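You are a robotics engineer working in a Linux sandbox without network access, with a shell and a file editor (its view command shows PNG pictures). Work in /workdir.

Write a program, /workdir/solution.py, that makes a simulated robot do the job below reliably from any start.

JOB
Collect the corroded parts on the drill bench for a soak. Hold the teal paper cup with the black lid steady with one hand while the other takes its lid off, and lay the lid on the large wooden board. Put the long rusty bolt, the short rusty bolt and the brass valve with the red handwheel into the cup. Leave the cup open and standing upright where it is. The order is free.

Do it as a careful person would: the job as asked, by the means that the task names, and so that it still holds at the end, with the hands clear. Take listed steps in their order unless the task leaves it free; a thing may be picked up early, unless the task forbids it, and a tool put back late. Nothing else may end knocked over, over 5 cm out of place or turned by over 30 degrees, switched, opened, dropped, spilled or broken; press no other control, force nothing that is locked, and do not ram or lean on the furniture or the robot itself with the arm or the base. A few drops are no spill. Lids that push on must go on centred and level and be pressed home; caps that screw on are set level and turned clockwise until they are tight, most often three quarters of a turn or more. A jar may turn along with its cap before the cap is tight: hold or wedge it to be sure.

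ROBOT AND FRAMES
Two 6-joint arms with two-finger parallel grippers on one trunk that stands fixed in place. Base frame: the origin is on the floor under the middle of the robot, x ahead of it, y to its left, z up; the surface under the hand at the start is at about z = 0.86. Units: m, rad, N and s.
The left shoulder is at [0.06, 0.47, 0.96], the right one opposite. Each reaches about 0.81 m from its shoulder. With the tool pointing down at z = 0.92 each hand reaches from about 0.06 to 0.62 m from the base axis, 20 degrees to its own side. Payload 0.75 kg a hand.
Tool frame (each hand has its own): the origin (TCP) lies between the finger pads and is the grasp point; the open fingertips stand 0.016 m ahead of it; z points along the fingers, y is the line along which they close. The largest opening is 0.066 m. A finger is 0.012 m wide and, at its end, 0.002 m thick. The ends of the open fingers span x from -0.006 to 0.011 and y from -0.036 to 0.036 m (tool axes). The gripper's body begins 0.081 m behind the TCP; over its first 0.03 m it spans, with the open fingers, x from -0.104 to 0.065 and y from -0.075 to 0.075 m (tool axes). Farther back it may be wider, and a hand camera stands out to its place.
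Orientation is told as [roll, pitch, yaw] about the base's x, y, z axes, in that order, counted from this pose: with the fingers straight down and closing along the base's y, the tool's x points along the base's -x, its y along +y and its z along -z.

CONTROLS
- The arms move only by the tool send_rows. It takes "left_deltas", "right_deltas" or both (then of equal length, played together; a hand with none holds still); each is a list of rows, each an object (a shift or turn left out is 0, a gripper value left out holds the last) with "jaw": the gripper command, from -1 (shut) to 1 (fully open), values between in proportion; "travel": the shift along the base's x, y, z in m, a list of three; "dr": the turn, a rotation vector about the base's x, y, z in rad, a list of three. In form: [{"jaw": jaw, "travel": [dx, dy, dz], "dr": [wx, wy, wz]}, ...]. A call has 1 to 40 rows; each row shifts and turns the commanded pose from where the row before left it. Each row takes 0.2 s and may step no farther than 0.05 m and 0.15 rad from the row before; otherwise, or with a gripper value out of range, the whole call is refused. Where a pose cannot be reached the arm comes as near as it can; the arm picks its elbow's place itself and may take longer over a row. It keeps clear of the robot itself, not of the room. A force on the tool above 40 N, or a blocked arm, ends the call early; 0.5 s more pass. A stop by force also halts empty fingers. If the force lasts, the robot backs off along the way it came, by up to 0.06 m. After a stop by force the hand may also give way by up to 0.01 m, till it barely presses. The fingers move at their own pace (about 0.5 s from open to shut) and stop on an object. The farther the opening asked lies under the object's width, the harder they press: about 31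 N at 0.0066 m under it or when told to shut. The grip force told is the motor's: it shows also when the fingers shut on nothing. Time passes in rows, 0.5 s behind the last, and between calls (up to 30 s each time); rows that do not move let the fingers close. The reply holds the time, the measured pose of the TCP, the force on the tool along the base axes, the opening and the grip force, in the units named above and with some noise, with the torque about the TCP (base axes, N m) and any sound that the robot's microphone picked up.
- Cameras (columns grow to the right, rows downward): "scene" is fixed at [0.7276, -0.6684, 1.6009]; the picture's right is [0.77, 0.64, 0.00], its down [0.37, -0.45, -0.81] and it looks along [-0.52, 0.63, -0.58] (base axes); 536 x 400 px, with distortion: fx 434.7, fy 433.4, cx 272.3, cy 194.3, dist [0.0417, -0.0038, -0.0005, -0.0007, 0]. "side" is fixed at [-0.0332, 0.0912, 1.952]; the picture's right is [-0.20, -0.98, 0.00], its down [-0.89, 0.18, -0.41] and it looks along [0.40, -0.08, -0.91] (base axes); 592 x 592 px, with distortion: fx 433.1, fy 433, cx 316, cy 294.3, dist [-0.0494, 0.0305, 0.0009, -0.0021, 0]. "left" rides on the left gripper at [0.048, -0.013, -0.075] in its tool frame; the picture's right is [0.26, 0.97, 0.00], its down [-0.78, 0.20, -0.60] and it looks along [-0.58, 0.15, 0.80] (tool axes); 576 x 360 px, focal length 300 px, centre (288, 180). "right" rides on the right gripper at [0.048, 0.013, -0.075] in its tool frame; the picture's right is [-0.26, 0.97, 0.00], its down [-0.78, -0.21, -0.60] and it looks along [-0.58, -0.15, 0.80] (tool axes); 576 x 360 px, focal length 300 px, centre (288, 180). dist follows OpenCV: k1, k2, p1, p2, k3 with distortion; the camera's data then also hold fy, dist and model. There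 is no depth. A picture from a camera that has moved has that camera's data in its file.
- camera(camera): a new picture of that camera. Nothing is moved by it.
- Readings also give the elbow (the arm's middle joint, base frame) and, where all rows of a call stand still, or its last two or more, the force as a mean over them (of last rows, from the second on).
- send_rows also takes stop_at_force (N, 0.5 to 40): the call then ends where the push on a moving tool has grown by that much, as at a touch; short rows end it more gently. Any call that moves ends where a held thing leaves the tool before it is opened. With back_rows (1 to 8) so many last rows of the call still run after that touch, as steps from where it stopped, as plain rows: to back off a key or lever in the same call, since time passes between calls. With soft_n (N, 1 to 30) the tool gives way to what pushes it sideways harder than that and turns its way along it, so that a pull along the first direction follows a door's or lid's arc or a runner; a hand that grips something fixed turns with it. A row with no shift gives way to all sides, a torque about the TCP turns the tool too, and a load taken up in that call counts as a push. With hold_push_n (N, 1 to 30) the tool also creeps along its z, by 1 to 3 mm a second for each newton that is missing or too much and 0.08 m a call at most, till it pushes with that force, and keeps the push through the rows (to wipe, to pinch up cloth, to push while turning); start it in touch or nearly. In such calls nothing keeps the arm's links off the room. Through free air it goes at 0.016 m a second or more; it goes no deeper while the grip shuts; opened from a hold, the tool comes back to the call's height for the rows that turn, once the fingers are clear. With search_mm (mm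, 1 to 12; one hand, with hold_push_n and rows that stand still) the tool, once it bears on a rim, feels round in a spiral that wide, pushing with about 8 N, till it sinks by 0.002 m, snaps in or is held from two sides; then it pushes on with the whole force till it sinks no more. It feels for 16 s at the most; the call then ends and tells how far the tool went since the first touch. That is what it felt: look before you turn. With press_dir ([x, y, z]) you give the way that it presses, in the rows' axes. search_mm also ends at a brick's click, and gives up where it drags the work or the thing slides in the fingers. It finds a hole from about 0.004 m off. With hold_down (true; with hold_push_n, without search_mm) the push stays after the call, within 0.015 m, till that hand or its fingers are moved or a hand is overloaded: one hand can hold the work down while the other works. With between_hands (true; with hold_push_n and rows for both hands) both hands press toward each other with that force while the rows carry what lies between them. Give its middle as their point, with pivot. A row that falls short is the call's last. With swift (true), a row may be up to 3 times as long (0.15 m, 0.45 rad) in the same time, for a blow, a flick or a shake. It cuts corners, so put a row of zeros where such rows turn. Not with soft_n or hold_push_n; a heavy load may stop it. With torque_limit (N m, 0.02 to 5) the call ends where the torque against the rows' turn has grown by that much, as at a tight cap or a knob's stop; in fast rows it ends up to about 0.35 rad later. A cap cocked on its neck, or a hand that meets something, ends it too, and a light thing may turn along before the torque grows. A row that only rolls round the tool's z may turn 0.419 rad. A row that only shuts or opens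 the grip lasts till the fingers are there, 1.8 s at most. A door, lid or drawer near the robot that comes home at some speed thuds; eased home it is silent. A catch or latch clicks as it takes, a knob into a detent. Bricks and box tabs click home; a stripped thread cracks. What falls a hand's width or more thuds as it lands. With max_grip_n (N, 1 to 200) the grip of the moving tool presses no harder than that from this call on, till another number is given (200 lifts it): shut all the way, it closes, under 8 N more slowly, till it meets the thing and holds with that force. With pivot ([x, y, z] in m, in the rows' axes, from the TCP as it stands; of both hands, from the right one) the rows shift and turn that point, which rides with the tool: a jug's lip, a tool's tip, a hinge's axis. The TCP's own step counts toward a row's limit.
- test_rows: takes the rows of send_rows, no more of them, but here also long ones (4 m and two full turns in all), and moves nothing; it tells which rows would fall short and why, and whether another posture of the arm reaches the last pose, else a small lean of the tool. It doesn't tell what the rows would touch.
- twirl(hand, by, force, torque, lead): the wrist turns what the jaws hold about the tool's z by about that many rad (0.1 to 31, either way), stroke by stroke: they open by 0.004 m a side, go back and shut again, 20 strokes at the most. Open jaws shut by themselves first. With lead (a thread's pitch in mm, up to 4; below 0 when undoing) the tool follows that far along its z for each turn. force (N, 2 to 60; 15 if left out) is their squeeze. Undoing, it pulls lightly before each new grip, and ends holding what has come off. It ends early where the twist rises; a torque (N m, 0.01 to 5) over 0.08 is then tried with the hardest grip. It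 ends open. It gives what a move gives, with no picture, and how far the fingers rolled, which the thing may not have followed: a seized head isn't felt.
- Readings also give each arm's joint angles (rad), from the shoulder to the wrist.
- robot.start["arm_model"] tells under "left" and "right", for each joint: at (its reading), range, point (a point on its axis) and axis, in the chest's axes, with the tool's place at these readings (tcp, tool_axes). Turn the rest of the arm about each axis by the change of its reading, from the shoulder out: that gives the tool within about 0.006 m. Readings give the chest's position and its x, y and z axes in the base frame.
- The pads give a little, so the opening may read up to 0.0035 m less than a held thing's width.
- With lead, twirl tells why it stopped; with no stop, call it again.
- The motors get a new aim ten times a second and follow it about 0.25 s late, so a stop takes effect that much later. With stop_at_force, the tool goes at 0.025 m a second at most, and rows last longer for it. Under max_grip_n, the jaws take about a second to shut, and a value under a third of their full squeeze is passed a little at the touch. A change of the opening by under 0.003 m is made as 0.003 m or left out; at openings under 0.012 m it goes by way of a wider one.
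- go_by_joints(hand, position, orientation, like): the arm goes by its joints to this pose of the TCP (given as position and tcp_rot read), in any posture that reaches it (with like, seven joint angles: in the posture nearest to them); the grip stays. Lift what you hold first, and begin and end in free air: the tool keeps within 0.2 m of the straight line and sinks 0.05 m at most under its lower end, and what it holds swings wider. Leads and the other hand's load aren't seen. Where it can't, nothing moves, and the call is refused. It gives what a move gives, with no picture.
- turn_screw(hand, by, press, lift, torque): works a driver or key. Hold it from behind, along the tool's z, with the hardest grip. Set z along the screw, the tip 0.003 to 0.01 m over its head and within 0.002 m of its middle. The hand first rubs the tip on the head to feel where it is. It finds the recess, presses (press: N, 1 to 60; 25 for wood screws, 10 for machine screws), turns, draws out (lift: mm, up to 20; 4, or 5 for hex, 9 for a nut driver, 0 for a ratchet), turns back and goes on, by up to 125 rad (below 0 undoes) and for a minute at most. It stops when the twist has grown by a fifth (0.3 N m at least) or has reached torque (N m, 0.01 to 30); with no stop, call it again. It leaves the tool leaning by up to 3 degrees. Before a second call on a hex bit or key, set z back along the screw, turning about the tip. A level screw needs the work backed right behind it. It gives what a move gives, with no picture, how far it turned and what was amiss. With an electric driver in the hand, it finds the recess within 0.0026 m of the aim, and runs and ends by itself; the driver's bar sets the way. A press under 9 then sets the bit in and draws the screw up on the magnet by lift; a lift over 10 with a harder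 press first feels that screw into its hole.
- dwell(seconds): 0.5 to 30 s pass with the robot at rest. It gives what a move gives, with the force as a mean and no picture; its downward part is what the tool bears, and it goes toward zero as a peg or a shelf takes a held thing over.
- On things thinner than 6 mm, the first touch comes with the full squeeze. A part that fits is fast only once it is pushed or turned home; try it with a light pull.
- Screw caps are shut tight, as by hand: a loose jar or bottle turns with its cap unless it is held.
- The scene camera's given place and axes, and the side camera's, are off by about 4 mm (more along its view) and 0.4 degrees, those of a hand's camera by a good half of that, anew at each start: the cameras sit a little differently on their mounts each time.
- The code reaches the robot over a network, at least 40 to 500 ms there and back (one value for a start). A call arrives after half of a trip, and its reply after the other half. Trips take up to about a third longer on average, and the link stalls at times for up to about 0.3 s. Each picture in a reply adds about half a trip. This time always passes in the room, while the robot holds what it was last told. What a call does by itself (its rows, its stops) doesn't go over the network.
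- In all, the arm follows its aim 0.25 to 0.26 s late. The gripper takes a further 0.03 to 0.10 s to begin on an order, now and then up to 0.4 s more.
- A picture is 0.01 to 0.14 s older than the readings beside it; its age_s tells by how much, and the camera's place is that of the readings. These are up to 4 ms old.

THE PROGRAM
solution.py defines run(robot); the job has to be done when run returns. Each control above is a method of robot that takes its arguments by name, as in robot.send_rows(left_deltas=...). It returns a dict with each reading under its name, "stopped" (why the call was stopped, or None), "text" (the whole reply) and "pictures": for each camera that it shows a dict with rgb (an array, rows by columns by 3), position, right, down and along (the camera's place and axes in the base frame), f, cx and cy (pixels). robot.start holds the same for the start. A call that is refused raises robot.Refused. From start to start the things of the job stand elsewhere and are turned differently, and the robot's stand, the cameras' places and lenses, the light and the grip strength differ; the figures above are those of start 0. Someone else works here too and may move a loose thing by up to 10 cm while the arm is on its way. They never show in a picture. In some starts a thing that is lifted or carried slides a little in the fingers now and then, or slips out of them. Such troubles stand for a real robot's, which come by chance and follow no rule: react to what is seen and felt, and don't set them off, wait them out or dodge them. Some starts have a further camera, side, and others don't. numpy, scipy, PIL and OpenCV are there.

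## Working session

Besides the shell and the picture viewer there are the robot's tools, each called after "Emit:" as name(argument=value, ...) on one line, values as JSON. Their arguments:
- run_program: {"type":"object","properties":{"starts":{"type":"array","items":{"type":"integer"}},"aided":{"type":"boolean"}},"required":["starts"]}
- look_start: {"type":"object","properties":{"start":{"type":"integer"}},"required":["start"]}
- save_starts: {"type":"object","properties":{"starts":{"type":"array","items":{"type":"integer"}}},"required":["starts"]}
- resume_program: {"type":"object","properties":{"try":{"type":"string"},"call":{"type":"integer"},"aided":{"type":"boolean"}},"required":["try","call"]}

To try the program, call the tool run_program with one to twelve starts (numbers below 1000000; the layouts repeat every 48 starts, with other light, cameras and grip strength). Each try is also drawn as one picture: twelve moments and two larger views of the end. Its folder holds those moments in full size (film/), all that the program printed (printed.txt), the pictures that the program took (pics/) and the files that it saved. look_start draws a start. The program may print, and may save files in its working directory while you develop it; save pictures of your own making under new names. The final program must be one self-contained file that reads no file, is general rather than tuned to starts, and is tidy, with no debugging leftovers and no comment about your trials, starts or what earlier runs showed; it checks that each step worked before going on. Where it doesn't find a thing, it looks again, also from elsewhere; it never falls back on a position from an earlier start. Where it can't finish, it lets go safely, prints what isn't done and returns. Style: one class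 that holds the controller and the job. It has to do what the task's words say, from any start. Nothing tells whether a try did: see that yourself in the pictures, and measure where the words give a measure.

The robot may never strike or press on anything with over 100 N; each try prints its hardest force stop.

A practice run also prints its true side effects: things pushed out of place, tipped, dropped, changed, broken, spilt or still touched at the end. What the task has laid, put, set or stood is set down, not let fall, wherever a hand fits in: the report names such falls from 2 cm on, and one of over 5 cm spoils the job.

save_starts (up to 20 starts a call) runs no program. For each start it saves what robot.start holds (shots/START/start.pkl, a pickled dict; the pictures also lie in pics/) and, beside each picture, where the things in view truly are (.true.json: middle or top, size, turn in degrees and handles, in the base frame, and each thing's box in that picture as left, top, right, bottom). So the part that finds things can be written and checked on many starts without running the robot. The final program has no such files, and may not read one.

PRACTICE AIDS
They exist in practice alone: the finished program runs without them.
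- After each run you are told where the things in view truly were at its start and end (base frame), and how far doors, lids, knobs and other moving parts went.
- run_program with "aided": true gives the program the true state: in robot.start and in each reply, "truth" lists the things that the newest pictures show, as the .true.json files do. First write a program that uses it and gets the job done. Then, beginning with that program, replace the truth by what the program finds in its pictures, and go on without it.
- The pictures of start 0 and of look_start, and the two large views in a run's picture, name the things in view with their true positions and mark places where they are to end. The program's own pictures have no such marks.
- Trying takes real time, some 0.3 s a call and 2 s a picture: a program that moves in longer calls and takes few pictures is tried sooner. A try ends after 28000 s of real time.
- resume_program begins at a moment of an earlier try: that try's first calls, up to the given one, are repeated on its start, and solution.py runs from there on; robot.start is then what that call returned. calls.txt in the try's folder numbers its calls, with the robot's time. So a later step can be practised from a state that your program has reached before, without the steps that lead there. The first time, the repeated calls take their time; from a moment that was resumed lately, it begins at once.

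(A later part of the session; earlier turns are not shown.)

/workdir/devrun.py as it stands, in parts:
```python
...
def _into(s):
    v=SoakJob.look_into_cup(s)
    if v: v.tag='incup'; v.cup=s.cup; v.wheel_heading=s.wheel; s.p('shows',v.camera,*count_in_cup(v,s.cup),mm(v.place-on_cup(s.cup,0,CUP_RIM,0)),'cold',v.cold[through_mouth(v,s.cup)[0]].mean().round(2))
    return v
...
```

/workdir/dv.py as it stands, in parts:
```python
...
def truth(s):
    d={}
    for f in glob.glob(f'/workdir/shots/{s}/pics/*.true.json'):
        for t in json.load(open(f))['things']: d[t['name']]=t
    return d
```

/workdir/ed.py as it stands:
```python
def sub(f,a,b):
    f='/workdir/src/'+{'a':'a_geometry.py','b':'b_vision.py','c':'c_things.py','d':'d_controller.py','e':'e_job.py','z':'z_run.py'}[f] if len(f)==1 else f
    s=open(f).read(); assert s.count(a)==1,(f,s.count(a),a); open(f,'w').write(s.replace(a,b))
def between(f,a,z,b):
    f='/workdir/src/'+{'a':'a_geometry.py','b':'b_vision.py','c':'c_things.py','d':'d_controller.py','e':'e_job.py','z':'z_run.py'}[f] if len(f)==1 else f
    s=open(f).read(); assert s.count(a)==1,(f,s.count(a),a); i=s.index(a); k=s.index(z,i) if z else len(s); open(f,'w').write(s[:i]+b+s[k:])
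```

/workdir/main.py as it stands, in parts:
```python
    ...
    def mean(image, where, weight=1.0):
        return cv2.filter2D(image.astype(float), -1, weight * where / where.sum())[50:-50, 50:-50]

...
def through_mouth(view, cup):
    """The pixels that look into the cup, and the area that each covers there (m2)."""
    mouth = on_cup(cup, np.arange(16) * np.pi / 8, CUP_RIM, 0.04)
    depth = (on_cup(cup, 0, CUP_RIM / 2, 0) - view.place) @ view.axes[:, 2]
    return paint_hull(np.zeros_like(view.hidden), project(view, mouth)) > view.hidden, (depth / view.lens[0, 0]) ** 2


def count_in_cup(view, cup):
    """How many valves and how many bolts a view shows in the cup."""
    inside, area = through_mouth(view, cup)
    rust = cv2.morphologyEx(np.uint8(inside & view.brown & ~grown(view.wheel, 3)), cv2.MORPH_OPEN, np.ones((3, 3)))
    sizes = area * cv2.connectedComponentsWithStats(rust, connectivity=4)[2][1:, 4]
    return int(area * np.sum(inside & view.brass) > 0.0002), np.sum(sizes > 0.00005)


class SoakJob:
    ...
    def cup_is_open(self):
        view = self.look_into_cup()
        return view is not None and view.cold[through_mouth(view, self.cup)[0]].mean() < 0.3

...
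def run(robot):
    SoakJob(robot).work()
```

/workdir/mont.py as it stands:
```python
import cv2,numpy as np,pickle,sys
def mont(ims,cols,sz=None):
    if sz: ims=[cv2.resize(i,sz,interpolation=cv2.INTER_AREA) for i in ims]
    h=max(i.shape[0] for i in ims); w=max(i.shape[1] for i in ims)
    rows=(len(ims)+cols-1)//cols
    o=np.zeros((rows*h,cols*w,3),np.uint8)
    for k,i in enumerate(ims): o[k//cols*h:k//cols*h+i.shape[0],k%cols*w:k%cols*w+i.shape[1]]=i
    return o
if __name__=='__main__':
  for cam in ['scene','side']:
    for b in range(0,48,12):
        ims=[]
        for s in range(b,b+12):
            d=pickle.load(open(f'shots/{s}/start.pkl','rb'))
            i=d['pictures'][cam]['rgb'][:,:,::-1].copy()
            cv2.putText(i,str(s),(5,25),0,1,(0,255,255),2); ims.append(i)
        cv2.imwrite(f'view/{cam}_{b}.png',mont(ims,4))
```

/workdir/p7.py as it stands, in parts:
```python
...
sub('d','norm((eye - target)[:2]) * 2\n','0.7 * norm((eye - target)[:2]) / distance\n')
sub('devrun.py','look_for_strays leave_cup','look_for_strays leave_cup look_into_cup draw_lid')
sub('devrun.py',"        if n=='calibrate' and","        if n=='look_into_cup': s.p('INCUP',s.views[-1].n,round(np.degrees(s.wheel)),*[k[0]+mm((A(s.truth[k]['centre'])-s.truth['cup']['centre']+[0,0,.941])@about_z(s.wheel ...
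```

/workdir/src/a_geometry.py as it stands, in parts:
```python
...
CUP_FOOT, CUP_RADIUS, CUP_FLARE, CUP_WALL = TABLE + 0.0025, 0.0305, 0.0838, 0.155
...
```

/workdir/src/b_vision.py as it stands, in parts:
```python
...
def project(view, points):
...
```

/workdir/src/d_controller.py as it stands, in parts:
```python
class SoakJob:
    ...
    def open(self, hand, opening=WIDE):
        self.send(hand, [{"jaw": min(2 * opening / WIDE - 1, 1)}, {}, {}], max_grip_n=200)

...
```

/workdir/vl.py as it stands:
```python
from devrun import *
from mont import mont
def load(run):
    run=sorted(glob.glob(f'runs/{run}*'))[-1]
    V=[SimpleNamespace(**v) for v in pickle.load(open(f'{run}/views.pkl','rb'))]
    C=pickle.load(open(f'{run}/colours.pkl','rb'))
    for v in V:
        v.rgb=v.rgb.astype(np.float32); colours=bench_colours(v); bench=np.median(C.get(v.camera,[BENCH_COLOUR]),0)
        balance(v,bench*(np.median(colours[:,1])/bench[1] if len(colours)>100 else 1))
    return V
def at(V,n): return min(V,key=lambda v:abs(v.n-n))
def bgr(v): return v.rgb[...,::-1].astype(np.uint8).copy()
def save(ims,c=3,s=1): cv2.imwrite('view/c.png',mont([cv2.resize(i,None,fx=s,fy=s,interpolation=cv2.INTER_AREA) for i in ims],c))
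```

```bash
cd /workdir && cat > p8.py <<'E'
from ed import *
sub('c',"project(view, mouth)) > view.hidden, (depth","project(view, mouth)) > 0, (depth")
sub('e',"view.cold[through_mouth(view, self.cup)[0]].mean() < 0.3","np.mean((view.cold & (view.light < -0.25))[through_mouth(view, self.cup)[0]]) < 0.25")
sub('devrun.py',"v.cold[through","(v.cold&(v.light<-.25))[through")
E
python p8.py; cat > t57.py <<'E'
from vl import *
C=pickle.load(open('incup.pkl','rb'))
for v in C:
    w=v.red-v.blue; v.brown=(w>.12)&(v.red+v.blue>.03)&(v.red<.5); m,a=through_mouth(v,v.cup)
    print(v.run[-3:],v.n,*count_in_cup(v,v.cup),round(a*(m&v.brass).sum()*1e6),round((v.cold&(v.light<-.25))[m].mean(),2) if m.any() else None,end=' | ')
print()
for v in pickle.load(open('lidviews.pkl','rb')):
    if v.kind=='rim':
        c=v.truth['cup']['centre']; m=through_mouth(v,np.r_[c[:2],CUP_FOOT,0,0])[0]; print(round(((v.red-v.blue<-.18)&(v.light<-.25))[m].mean(),2),m.sum(),end=' ; ')
print()
for v in load('052')[2::2]:
    if v.hand=='right':
        c=np.r_[v.truth['cup']['centre'][:2],CUP_FOOT,0,0]; m,a=through_mouth(v,c); print(*count_in_cup(v,c),round(a*(m&v.brass).sum()*1e6),round((v.cold&(v.light<-.25))[m].mean(),2),end=' | ')
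E
python t57.py
```

```text
104 161 1 0 1512 0.04 | 104 188 1 1 1351 0.0 | 104 191 1 1 1145 0.01 | 104 217 1 2 1249 0.06 | 107 153 1 0 1906 0.0 | 107 182 1 0 1814 0.0 | 107 185 1 0 1202 0.0 | 107 189 1 0 1009 0.0 | 107 217 1 1 1655 0.0 | 107 245 1 2 1329 0.01 | 124 165 1 0 1435 0.04 | 124 195 1 0 1234 0.02 | 124 198 1 0 240 0.02 | 124 202 1 0 271 0.0 | 124 289 1 1 1287 0.04 | 124 293 1 0 401 0.0 | 124 296 0 0 18 0.0 | 131 149 1 0 1365 0.06 | 131 197 1 0 1229 0.01 | 131 200 1 0 949 0.03 | 131 203 0 0 0 0.03 | 131 286 1 1 1148 0.07 | 131 290 0 0 63 0.03 | 131 293 1 0 221 0.03 | 132 167 1 0 1372 0.09 | 132 200 1 1 1251 0.04 | 132 224 1 1 1044 0.07 | 132 229 0 1 23 0.02 | 132 233 0 0 34 0.02 | 133 230 1 1 1075 0.07 | 133 278 0 1 3 0.13 | 133 319 0 0 0 None | 133 325 1 2 1337 0.07 | 133 334 1 2 1271 0.07 | 
0.61 5422 ; 0.91 5695 ; 0.85 4837 ; 0.91 4928 ; 0.39 5757 ; 0.81 5987 ; 0.81 5991 ; 0.81 6041 ; 
0 0 0 0.01 | 0 0 0 0.0 | 0 0 0 0.01 | 0 0 0 0.0 | 0 0 0 0.01 | 0 0 0 0.01 | 0 0 0 0.01 | 0 0 0 0.01 | 0 0 0 0.0 | 0 0 0 0.01 | 0 0 0 0.01 | 0 0 0 0.01 | 
```

```bash
cd /workdir && python -c "import devrun" && wc -l src/* main.py && cat stub.py && cat lg.sh && cat src/e_job.py
```

```text
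   314 src/a_geometry.py
   230 src/b_vision.py
   234 src/c_things.py
   472 src/d_controller.py
   505 src/e_job.py
     4 src/z_run.py
  1759 main.py
  3518 total
import sys; sys.path.insert(0,'/workdir')
import devrun
def run(robot): devrun.main(robot)
#!/bin/bash
# lg.sh N [pattern-to-drop]: the last N logs from 'prepare' on
for r in $(ls -d runs/* | tail -$1); do echo "== $r: $(tail -1 $r/printed.txt)"; grep -E "NOTE|REFUSED|False  |LOST" $r/log.txt | awk -v n=$(grep -m1 '<prepare' $r/log.txt | awk '{print $1}') '$1<n' | cut -c1-150; sed -n '/<prepare/,$p' $r/log.txt | grep -vE "${2:-<rest|<look_at|notice [a-z]* w0.[0-9]*$|sight [a-z]* True False|<collect|drill|<survey\(\[\]|<release|<open_cup|<leave|<prepare|closed l|<regrip|^ *[0-9]+ +[0-9]+ +cal |REFUSED|closed r|<calibrate|notice|<look_into}" | sed -E 's/ f[01]\.[0-9]+m[01]\.[0-9]+b[01]\.[0-9]+c[01]\.[0-9]+//g; s/ w0\.[0-9]+//; s/,\{end[^}]*\}//; s/ from [0-9]+//; s/  +/ /g' | cut -c1-${W:-170}; done

    # --------------------------------------------------------------------------------- the cup

    def cup_grip(self, heading, back=0.0, up=0.0, place=None):
        """The left hand's pose about the cup's foot, the only place narrow enough for the fingers."""
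        foot = np.r_[self.cup[:2] if place is None else place, CUP_GRIP_HEIGHT + up]
        return foot - level(heading) * (CUP_LEAD + back), tool_axes(heading, 0.47)

    def see_cup(self, hand):
        """Sights the cup from where the hand is, else from elsewhere; tells whether it stood as thought."""
        before, view = self.cup, self.look(hand)
        if self.sight_cup(view):
            return norm(self.cup[:2] - before[:2]) < 0.015
        rough, share = fit_cup_outline(view, before, [0.03, 0.03, 0.003, 0.01, 0.01])
        if share > 0.6 and norm(rough[:2] - before[:2]) < 0.005:
            return True
        self.find_cup([self.look(camera) for camera in self.cameras])
        self.calibrate(hand, 1)
        return False

    def look_into_cup(self):
        return self.look_at(on_cup(self.cup, 0, CUP_RIM / 2, 0), 0.24, plumb=True)

    def cup_is_open(self):
        view = self.look_into_cup()
        return view is not None and np.mean((view.cold & (view.light < -0.25))[through_mouth(view, self.cup)[0]]) < 0.25

    def cup_stays(self, hand):
        """Looks by the fixed cameras whether the cup has been moved, and if so sights it with a free hand."""
        views = [self.look(camera) for camera in self.cameras]
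        fits = [fit_cup_outline(view, self.cup, [0.04, 0.04, 0.002, 0.005, 0.005]) for view in views]
        moved = [norm(cup[:2] - self.cup[:2]) > 0.025 for cup, share in fits if share > 0.5]
        if not (moved and all(moved)):
            return True
        self.find_cup(views)
        self.calibrate(hand, 1)
        self.rest(hand)
        return False

    def hold_cup(self):
        """Grips the cup so that the fingers close along the line on which the right hand will push."""
        for _ in range(0 if self.cup_held else 6):
            self.open("left")
            outward = heading_of(self.cup[:3] - SHOULDER["left"])
            best = self.cup_heading or heading_of(self.cup[:3] - SHOULDER["right"]) - np.pi / 2
            options = [SimpleNamespace(heading=heading, cost=0.3 * abs(heading - outward) + abs(heading - best),
                                       poses=[self.cup_grip(heading, *at) for at in ((0.09, 0.05), (0.06, 0.004), (0, 0))])
                       for heading in outward + np.arange(-0.9, 1.3, 0.1)]
            grip = self.begin("left", self.plan("left", options, self.world("left", ("cup", "bench")), 0.004))
            if grip is None:
                self.rest("right")
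                continue
            for back, up, within in ((0.06, 0.004, 0.003), (0.03, 0, 0.0012), (-0.002, 0, 0.002)):
                if not self.see_cup("left"):
                    break
                self.glide("left", *self.cup_grip(grip.heading, back, up), step=0.005, within=within)
            else:
                self.cup_held = True
                if self.grip_cup():
                    break
        return self.cup_held

    def grip_cup(self):
        """Shuts the left hand on the cup, which centres it between the fingers, and holds it down."""
        if self.close("left", CUP_GRIP) < 0.045 or not self.holds("left"):
            self.release_cup()
            return False
        self.seat_cup()
        place, axes = self.pose("left")
        self.state[CUP_STATE] = [*(place + CUP_LEAD * level(heading_of(axes[:, 2])))[:2], CUP_FOOT, 0, 0]
        self.doubt_cup(0.003, 0.02)
        return True

    def seat_cup(self):
        """Lowers the left hand till the cup bears lightly on the bench."""
        self.shift("left", min(CUP_GRIP_HEIGHT - self.pose("left")[0][2], -0.0025) * UP, 0.003)

    def regrip_cup(self):
        """Lets the cup settle on its foot and takes it again."""
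        self.seat_cup()
        self.open("left")
        self.shift("left", (CUP_GRIP_HEIGHT - self.pose("left")[0][2]) * UP, 0.003)
        return self.grip_cup()

    def release_cup(self):
        """Lets go of the cup, backs away and looks how it stands."""
        if self.cup_held:
            self.open("left")
            self.cup_heading = heading_of(self.pose("left")[1][:, 2])
            back = -level(self.cup_heading)
            self.shift("left", 0.06 * back + 0.004 * UP, 0.005)
            self.shift("left", 0.02 * back + 0.05 * UP)
            self.cup_held = False
            self.doubt_cup(0.003, 0.03)
            self.sight_cup(self.look("left"))

    def move_cup(self, places):
        """Slides the held cup to the best of these places, or lifts it over what lies in the way."""
        heading, options = heading_of(self.pose("left")[1][:, 2]), []
        for place, lift, by in product(places, (0.002, 0.07), np.arange(-0.9, 0.91, 0.3)):
            crowded = sum(max(0.14 - norm(part.place - place), 0) for part in self.parts.values())
            poses = [self.cup_grip(heading, 0, lift), self.cup_grip(heading + by, 0, lift, place),
                     self.cup_grip(heading + by, 0, 0, place), self.cup_grip(heading + by, 0.05, 0.004, place)]
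            cost = 5 * norm(place - self.cup[:2]) + 10 * (lift + crowded) + 2 * abs(self.cup_turn + by)
            options.append(SimpleNamespace(by=by, poses=poses, cost=cost))
        world = self.world("left", ("bench",))
        world.load, world.cup = in_tool(cup_balls(self.cup), *self.pose("left")), self.cup - [0, 0, 1, 0, 0]
        plans = self.plan("left", options, world, 0.0, from_here=True)
        if not plans:
            return False
        self.cup_turn += plans[0].by
        arrived = all(self.glide("left", *pose, step=0.005, within=0.002) for pose in plans[0].poses[:3])
        return self.regrip_cup() and arrived

    def bring_cup_in_reach(self):
        """Moves the cup toward the right hand if that can't work over it where it stands."""
        if norm(self.cup[:2] - SHOULDER["right"][:2]) < 0.725 and self.lid_plans():
            return True
        grid = MAP[::5, ::5, :2][self.wood[::5, ::5] < -0.06]
        reach, way = norm(grid - SHOULDER["right"][:2]), norm(grid - self.cup[:2])
        places = grid[(reach > 0.64) & (reach < 0.715) & (grid[:, 0] > self.edge + 0.06) & (way > 0.02) & (way < 0.35)]
        return self.move_cup(places) and self.calibrate("right", 2)

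    # --------------------------------------------------------------------------------- the lid

    def by_lid(self, way, radius, up, aside=0.0):
        """The open right hand's pose with its lower fingertip at a radius and a height from the rim's middle."""
        axes = cup_axes(self.cup) @ tool_axes(way.heading, LID_DIP, way.roll)
        tip = on_cup(self.cup, way.heading + np.pi, CUP_RIM + up, radius) + aside * axes[:, 0]
        return tip - TIP * axes[:, 2] + WIDE / 2 * axes[:, 1] * np.sign(axes[2, 1]), axes

    def lid_plans(self):
        """Ways to come at the lid's near edge, square to the line along which the left hand holds."""
        outward = heading_of(self.cup[:3] - SHOULDER["right"])
        holding = self.pose("left")[1][:, 2]
        options = [SimpleNamespace(heading=heading, roll=roll, cost=0.5 * abs(heading - outward) + abs(level(heading) @ holding))
                   for heading in outward + np.arange(-0.6, 0.61, 0.1) for roll in (np.pi / 2, -np.pi / 2)]
        for way in options:
            way.poses = [self.by_lid(way, 0.1, -0.009, 0.025), self.by_lid(way, 0.042, -0.007),
                         self.by_lid(way, 0.025, -0.004), self.by_lid(way, 0.05, 0.035)]
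        return self.plan("right", options, self.world("right", ("cup", "lid"), WIDE))

    def face_lid(self, plans):
        """Brings the open right hand before the lid's edge; returns its way, or None."""
        self.open("right")
        way = self.begin("right", plans)
        return way if way and self.see_cup("right") else None

    def prise_lid(self, plans, press):
        """Raises the lid's edge on the lower fingertip, by closing the grip, and slides that finger under it."""
        way = self.face_lid(plans)
        if way is None:
            return False
        self.glide("right", *self.by_lid(way, 0.057, -0.009), step=0.01, within=0.0015)
        self.glide("right", *self.by_lid(way, 0.0437 - press, -0.006), step=0.004, within=0.0012)
        for opening in np.arange(0.058, 0.02, -0.004):
            self.open("right", opening)
            if self.lid_loose:
                self.open("right", max(opening - 0.008, 0.024))
                break
        for by, up in ((0.005, 0.002), (0.007, 0.001), (0.016, 0.002)):
            if self.lid_loose:
                self.shift("right", by * level(way.heading) + up * UP, 0.002)
        if not self.lid_loose:
            self.glide("right", *self.by_lid(way, 0.09, -0.009), step=0.01)
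        return self.lid_loose

    def draw_lid(self, end, heading):
        """Presses lightly on the middle of the loose lid and draws it along the rim to a place."""
        tips = [self.lid + 0.04 * UP, self.lid + 0.021 * UP, *np.linspace(self.lid, end, 7) + 0.015 * UP, end + 0.075 * UP]
        options = []
        for by, roll in product((0, -0.3, 0.3), (np.pi / 2, -np.pi / 2)):
            axes = tool_axes(heading + by, 0.4, roll)
            options.append(SimpleNamespace(cost=abs(by), poses=[(tip - TIP * axes[:, 2], axes) for tip in tips]))
        self.close("right", 10)
        plan = self.begin("right", self.plan("right", options, self.world("right", ("cup", "lid"))))
        for i, pose in enumerate(plan.poses if plan else ()):
            self.glide("right", *pose, step=0.004, within=0.002 if i < 2 else None)
        self.open("right")

    def reach_under_lid(self, plans):
        """Brings a lid that lies loose on the rim to jut over its near side, and gets the lower finger under it."""
        rim = on_cup(self.cup, 0, CUP_RIM, 0)
        end, self.lid = rim - LID_JUT * level(plans[0].heading), None
        for _ in range(4):
            view = self.lid_loose and self.look_at(rim, 0.26)
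            lid = find_lid(view, rim) if view else None
            if lid is None or norm(lid - rim) > 0.05:
                continue
            self.lid = lid
            if norm(lid - end) < 0.008:
                way = self.face_lid(plans)
                return way and all(self.glide("right", *self.by_lid(way, radius, -0.009), step=0.006, within=0.002)
                                   for radius in (0.085, 0.05))
            self.draw_lid(end, plans[0].heading)
        return False

    def take_lid(self, press):
        """Gets the lower finger under the lid's edge and lifts the lid off in the grip."""
        plans = self.lid_plans()
        if not (plans and (self.reach_under_lid(plans) if self.lid_loose else self.prise_lid(plans, press))):
            return False
        self.close("right", 10)
        self.shift("right", 0.04 * UP - 0.01 * level(plans[0].heading), 0.005)
        if not self.holds_lid():
            self.shift("right", 0.03 * UP)
            self.open("right")
            self.lid = on_cup(self.cup, 0, CUP_RIM, 0)
            return False
        self.load["right"] = lid_balls(LID_LEAD * UP, np.eye(3)[:, [0, 2, 1]])
        self.lid, self.cup_height = None, CUP_RIM
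        return True

    def holds_lid(self):
        return self.holds("right") and 0.011 < self.opening("right") < 0.022

    def lay_plans(self, room, height):
        """Ways to lay the lid at a height, well inside a region of the map."""
        options, upper = [], np.sign(self.pose("right")[1][2, 1])
        cells = np.argwhere(room[::3, ::3] > LID_RADIUS + 0.012) * 3
        for cell, by, dip in product(cells[::1 + len(cells) // 40], np.arange(-0.9, 0.91, 0.3), (0.45, 0.55, 0.7)):
            spot = np.r_[MAP[tuple(cell)][:2], height]
            heading = heading_of(spot - SHOULDER["right"]) + by
            axes = max((tool_axes(heading, dip, roll) for roll in (np.pi / 2, -np.pi / 2)), key=lambda a: upper * a[2, 1])
            edge = spot + LID_RADIUS * level(heading) + 0.003 * UP
            place = edge - (LID_LEAD + LID_RADIUS) * axes[:, 2] + 0.008 * upper * axes[:, 1]
            back = place - 0.035 * level(heading) + 0.004 * UP
            options.append(SimpleNamespace(
                spot=spot, cost=0.3 * abs(by) + 3 * dip + norm(spot - SHOULDER["right"]) - 20 * room[tuple(cell)],
                poses=[(place + 0.06 * UP, axes), (place, axes), (back, axes), (back + 0.06 * UP, axes)]))
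        return self.plan("right", options, self.world("right", ("bench", "load"), WIDE), 0.004)

    def lay_lid(self, height):
        """Sets the lid's far edge down and lowers its near edge on the opening finger."""
        plan = self.begin("right", self.lay_plans(self.board if height == BOARD_TOP else self.bare_bench(), height))
        if plan is None or not (self.board_stays() and self.holds_lid()):
            return False
        self.glide("right", plan.poses[1][0] + 0.012 * UP, plan.poses[1][1], step=0.01, within=0.002)
        self.glide("right", *plan.poses[1], step=0.004)
        for opening in (0.025, 0.04, 0.055, WIDE):
            self.open("right", opening)
        self.load["right"], self.lid = None, plan.spot
        for pose in plan.poses[2:]:
            self.glide("right", *pose, step=0.005)
        return True

    def lid_on_board(self):
        """Looks for the lid where it was laid; tells whether it lies wholly on the board."""
        for _ in range(0 if self.lid is None else 3):
            view = self.look_at(self.lid)
            lid = view and find_lid(view, self.lid)
            if lid is not None:
                self.lid = lid
                return map_value(self.board, lid) > LID_RADIUS - 0.01
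        return False

    def open_cup(self):
        """Takes the lid off and lays it on the board, or else on the bench; tells whether the cup is open."""
        for press in (0, 0.001, 0.002, 0.001, 0.003, 0.002, 0.004, 0.005):
            if (self.lid_loose or self.bring_cup_in_reach()) and self.take_lid(press):
                break
            if self.lid_loose and self.lid is None and self.cup_is_open():
                self.cup_height = CUP_RIM
                return True
            if not (self.lid_loose or self.regrip_cup() or self.hold_cup()):
                break
        for height in 4 * [BOARD_TOP] + 2 * [TABLE]:
            if self.holds_lid() and self.lay_lid(height):
                break
        if not self.holds_lid():
            self.load["right"] = None
        return self.cup_height == CUP_RIM and self.load["right"] is None

    def bare_bench(self):
        """How far each cell of the map lies inside the free part of the bench."""
        things = [self.cup[:2]] + [part.place for part in self.parts.values()]
        return np.min([-self.wood, 0.2 - np.abs(MAP[..., 0] - self.edge - 0.22), 0.3 - np.abs(MAP[..., 1] + 0.15)]
                      + [norm(MAP[..., :2] - place) - 0.06 for place in things], axis=0)

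    # ------------------------------------------------------------------------------- the parts

    def part_grip(self, part, grip, back=0.0):
        """The pose that grips a part near one end, the fingers tilted toward its other end."""
        shape, end = PARTS[part.name], level(part.heading + grip.end)
        axes = turn(grip.lean * end) @ tool_axes(part.heading + grip.end + np.pi, np.pi / 2 - grip.tilt, grip.roll)
        point = part_pose(part)[0] + shape.grip * end
        fingers = np.vstack([finger_points(grip.wide, side) for side in (1, -1)]) @ axes.T
        depth = min((point[2] - part.support + fingers[:, 2].min()) / -axes[2, 2], -0.003)
        inward = unit(([self.edge + 0.2, 0.2 * SIDE[grip.hand], 0] - point) * [1, 1, 0])
        return point + (depth - back) * axes[:, 2] + 0.4 * max(back - 0.03, 0) * inward, axes

    def hold_of(self, part, grip):
        """A gripped part's origin and axes in the tool frame."""
        (place, axes), (origin, own_axes) = self.part_grip(part, grip), part_pose(part)
        return (origin - place) @ axes, axes.T @ own_axes

    def pick_plans(self, hand, part):
        """The best grips of a part that also suit for the cup; a bolt goes head first, lest it hang on a finger."""
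        options, is_bolt = [], part.name != "valve"
        for end, roll, tilt, lean in product((0, np.pi), (0, np.pi), (0, 0.25, 0.5, 0.75), (0, -0.17, 0.17, -0.35, 0.35)):
            if is_bolt or tilt > 0:
                grip = SimpleNamespace(hand=hand, name=part.name, end=end, roll=roll, tilt=tilt, lean=lean,
                                       wide=PARTS[part.name].wide - 0.03 * abs(lean))
                tried = sum((hand, part.name, end) == (old.hand, old.name, old.end) and abs(tilt - old.tilt) < 0.2
                            for old in self.missed)
                grip.cost = 0.8 * (is_bolt and end == 0) + abs(tilt - 0.3) + 4 * abs(lean) + 0.1 * roll + 0.5 * tried
                grip.poses = [self.part_grip(part, grip, back) for back in (0.09, 0.03, 0)]
                grip.hold = self.hold_of(part, grip)
                options.append(grip)
        plans = self.plan(hand, options, self.world(hand, ("bench", part.name), PARTS[part.name].wide), 0.004, 12)
        return list(islice((plan for plan in plans if self.drop_plans(plan, 1)), 4))

    def drop_plans(self, grip, keep=4):
        """Ways to lower a held part, upright and free end first, as far into the cup as the fingers get.

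        The valve goes down the middle to the bottom, and the bolts into the gaps on either side of its stem.
        """
        load, down = placed_balls(grip.name, *grip.hold), -np.cos(grip.end) * grip.hold[1][:, 0]
        mouth, spot = on_cup(self.cup, 0, CUP_RIM, 0), about_z(self.wheel) @ PARTS[grip.name].spot
        outward, opening = heading_of(mouth - SHOULDER[grip.hand]), PARTS[grip.name].wide
        fingers = np.vstack([np.linspace(points[:-4], points[4:], 6).reshape(-1, 3)
                             for points in (finger_points(opening, 1), finger_points(opening, -1))])
        options = []
        for by, slant in product(np.arange(-1.2, 1.21, 0.2), (0, 0.1, -0.1, 0.2, -0.2)):
            axes = tool_axes(outward + by, np.arcsin(down[2]) + slant, np.pi * (down[0] < 0))
            balls = load[:, :3] @ axes.T
            middle, radius = least_circle(balls, load[:, 3])
            aside = spot * min((0.033 - radius) / (norm(spot) + 1e-9), 1) - middle
            ends = fingers @ axes.T + aside
            low = (0.008 - ends[norm(ends[:, :2]) > 0.035, 2]).max()
            place = mouth + aside + low * UP
            above = place + (0.02 - low - (balls[:, 2] - load[:, 3]).min()) * UP
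            away = place + 0.003 * UP - 0.04 * axes[:, 2]
            if radius < 0.039:
                options.append(SimpleNamespace(cost=0.5 * abs(by) + 6 * abs(slant) + 100 * max(radius - 0.033, 0),
                                               poses=[(above, axes), (place, axes), (away, axes)]))
        return self.plan(grip.hand, options, self.world(grip.hand, ("cup", "load"), opening), 0.004, keep)

    def pick(self, hand, name):
        """Takes a part from the bench; returns its grip, or None if it has moved or isn't held."""
        planned = self.parts[name]
        grip = self.begin(hand, self.pick_plans(hand, planned))
        if grip is None:
            return None
        self.open(hand, grip.wide)
        for back, step in ((0.03, 0.01), (0, 0.004)):
            self.notice(self.look(hand))
            part = self.parts.get(name)
            stays = part and norm(part.place - planned.place) < 0.012 and np.cos(part.heading - planned.heading) > 0.97
            if not (stays and self.glide(hand, *self.part_grip(part, grip, back), step=step, within=0.0015)):
                self.missed += [grip] * bool(stays)
                self.glide(hand, *grip.poses[0])
                return None
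        narrowest, widest = PARTS[name].held
        gripped = narrowest < self.close(hand) < widest
        if not (gripped and self.holds(hand)):
            self.missed.append(grip)
            self.open(hand, grip.wide)
        grip.poses = [self.part_grip(part, grip, back) for back in (0.09, 0.03, 0)]
        for pose in grip.poses[1::-1]:
            self.glide(hand, *pose, step=0.008)
        del self.parts[name]
        if not (gripped and self.holds(hand)):
            return None
        grip.hold = self.hold_of(part, grip)
        self.load[hand] = placed_balls(name, *grip.hold)
        return grip

    def hold_stays(self, grip):
        """Looks how the held part sits in the fingers; tells whether that is much as it was thought."""
        before, (place, axes) = self.load[grip.hand], self.pose(grip.hand)
        grip.hold = fit_hold(self.look(grip.hand), grip.name, grip.hold, place, axes)
        self.load[grip.hand] = placed_balls(grip.name, *grip.hold)
        moved = (self.load[grip.hand] - before)[:, :3] @ axes.T
        return norm(moved * [1, 1, 0.3]).max() < (0.004 if grip.name == "valve" else 0.008)

    def put_in_cup(self, grip):
        """Lowers the held part into the cup and lets go of it there; tells whether it did."""
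        hand = grip.hand
        for _ in range(5):
            plan = self.begin(hand, self.drop_plans(grip))
            if plan is None:
                break
            above, inside, away = plan.poses
            self.glide(hand, *above, step=0.01, within=0.002)
            if not self.holds(hand):
                break
            if not (self.hold_stays(grip) and (self.cup_held or self.cup_stays(OTHER[hand]))):
                continue
            self.glide(hand, *inside, step=0.006, within=0.004)
            if self.is_at(hand, inside[0], 0.01) and self.holds(hand):
                self.open(hand, PARTS[grip.name].wide)
                if grip.name == "valve":
                    self.wheel = heading_of(inside[1] @ grip.hold[1][:, 2])
                self.glide(hand, *away, step=0.006)
                return True
            self.glide(hand, *above, step=0.01)
        return False

    def put_back(self, grip):
        """Sets the held part down where it was taken; tells whether the hand is free."""
        hand = grip.hand
        if self.swing(hand, grip.first) or self.rest(hand) and self.swing(hand, grip.first):
            for pose in grip.poses:
                self.glide(hand, *pose, step=0.008, within=0.003)
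            if self.is_at(hand, grip.poses[-1][0], 0.02):
                self.open(hand, grip.wide)
            self.glide(hand, *grip.poses[0])
        return not self.holds(hand)

    def lies_in_cup(self, name):
        """Looks down into the cup, from up to three sides, for a part beside those that are in it already."""
        bolts = sum(other != "valve" and (other == name or other not in self.wanted) for other in PARTS)
        for _ in range(3):
            view = self.look_into_cup()
            valves_seen, bolts_seen = count_in_cup(view, self.cup) if view else (0, 0)
            if valves_seen if name == "valve" else bolts_seen >= bolts:
                return True
        return False

    def collect(self, name):
        """Puts a part into the cup: by the right hand while the left steadies the cup, else by either."""
        place = None
        for _ in range(6):
            if not (name in self.parts and self.parts[name].near or self.survey([name], place)):
                return self.lies_in_cup(name)
            place, hand = self.parts[name].place, "right"
            if not self.pick_plans(hand, self.parts[name]):
                self.release_cup()
                self.rest("left")
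                if not self.pick_plans(hand, self.parts[name]):
                    hand = "left"
                    self.rest("right")
                    self.calibrate(hand, 1)
            grip = self.pick(hand, name)
            lost_or_in = grip is not None and (self.put_in_cup(grip) or not self.holds(hand))
            if not (grip is None or lost_or_in or self.put_back(grip)):
                break
            self.load[hand] = None
            self.open(hand)
            if lost_or_in and self.lies_in_cup(name):
                return True
        return False

    def fill_cup(self):
        """Collects the parts in turn; each that fails gets another turn after the others."""
        self.regrip_cup()
        self.calibrate("right", 1)
        for name in 2 * list(PARTS):
            if name in self.wanted and all(load is None for load in self.load.values()) and self.collect(name):
                self.wanted.remove(name)

    # --------------------------------------------------------------------------------- the job

    def prepare(self):
        """Finds the cup and the drill, calibrates both arms and surveys the bench."""
        views = [self.look(camera, self.reading["pictures"][camera]) for camera in self.cameras + list(SIDE)]
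        for swing in (0, 0.5, 0.9, None):
            self.find_drill()
            if self.find_cup(views):
                break
            if swing is None:
                return False
            for hand in SIDE:
                self.swing(hand, REST - [swing * SIDE[hand], 0, 0, 0, 0, 0])
            views = [self.look(camera) for camera in self.cameras + list(SIDE)]
        for hand in SIDE:
            self.find_drill()
            if not self.calibrate(hand, 4):
                return False
            self.calibrate_camera(hand)
            self.rest("left")
        self.find_drill()
        for view in views[:len(self.cameras)]:
            self.notice(view)
        self.survey(self.wanted)
        return self.find_board()

    def leave_cup(self):
        """Stands the cup back if it had to be moved and clears the hands; tells whether it stands as it stood."""
        self.rest("right")
        stands = self.cup_home is not None
        if stands and norm(self.cup[:2] - self.cup_home) > 0.015 and self.hold_cup():
            self.move_cup([self.cup_home])
        self.release_cup()
        stands = stands and (self.sight_cup(self.look("left")) or self.calibrate("left", 1))
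        self.rest("left")
        return stands and norm(self.cup[3:]) < 0.1 and norm(self.cup[:2] - self.cup_home) < 0.03

    def work(self):
        is_open = lid_laid = stands = False
        with suppress(self.robot.Refused):
            if self.prepare() and self.hold_cup():
                self.cup_home = self.cup[:2]
                is_open = self.open_cup()
            if is_open:
                lid_laid = self.lid_on_board()
                self.fill_cup()
        with suppress(self.robot.Refused):
            stands = self.leave_cup()
        steps = {"opening the cup": is_open, "laying the lid on the board": lid_laid,
                 **{f"putting the {name} into the cup": name not in self.wanted for name in PARTS},
                 "leaving the cup upright in its place": stands}
        undone = [step for step, done in steps.items() if not done]
        print("Not done, or not seen to be: " + "; ".join(undone) if undone else "The job is done.")
```

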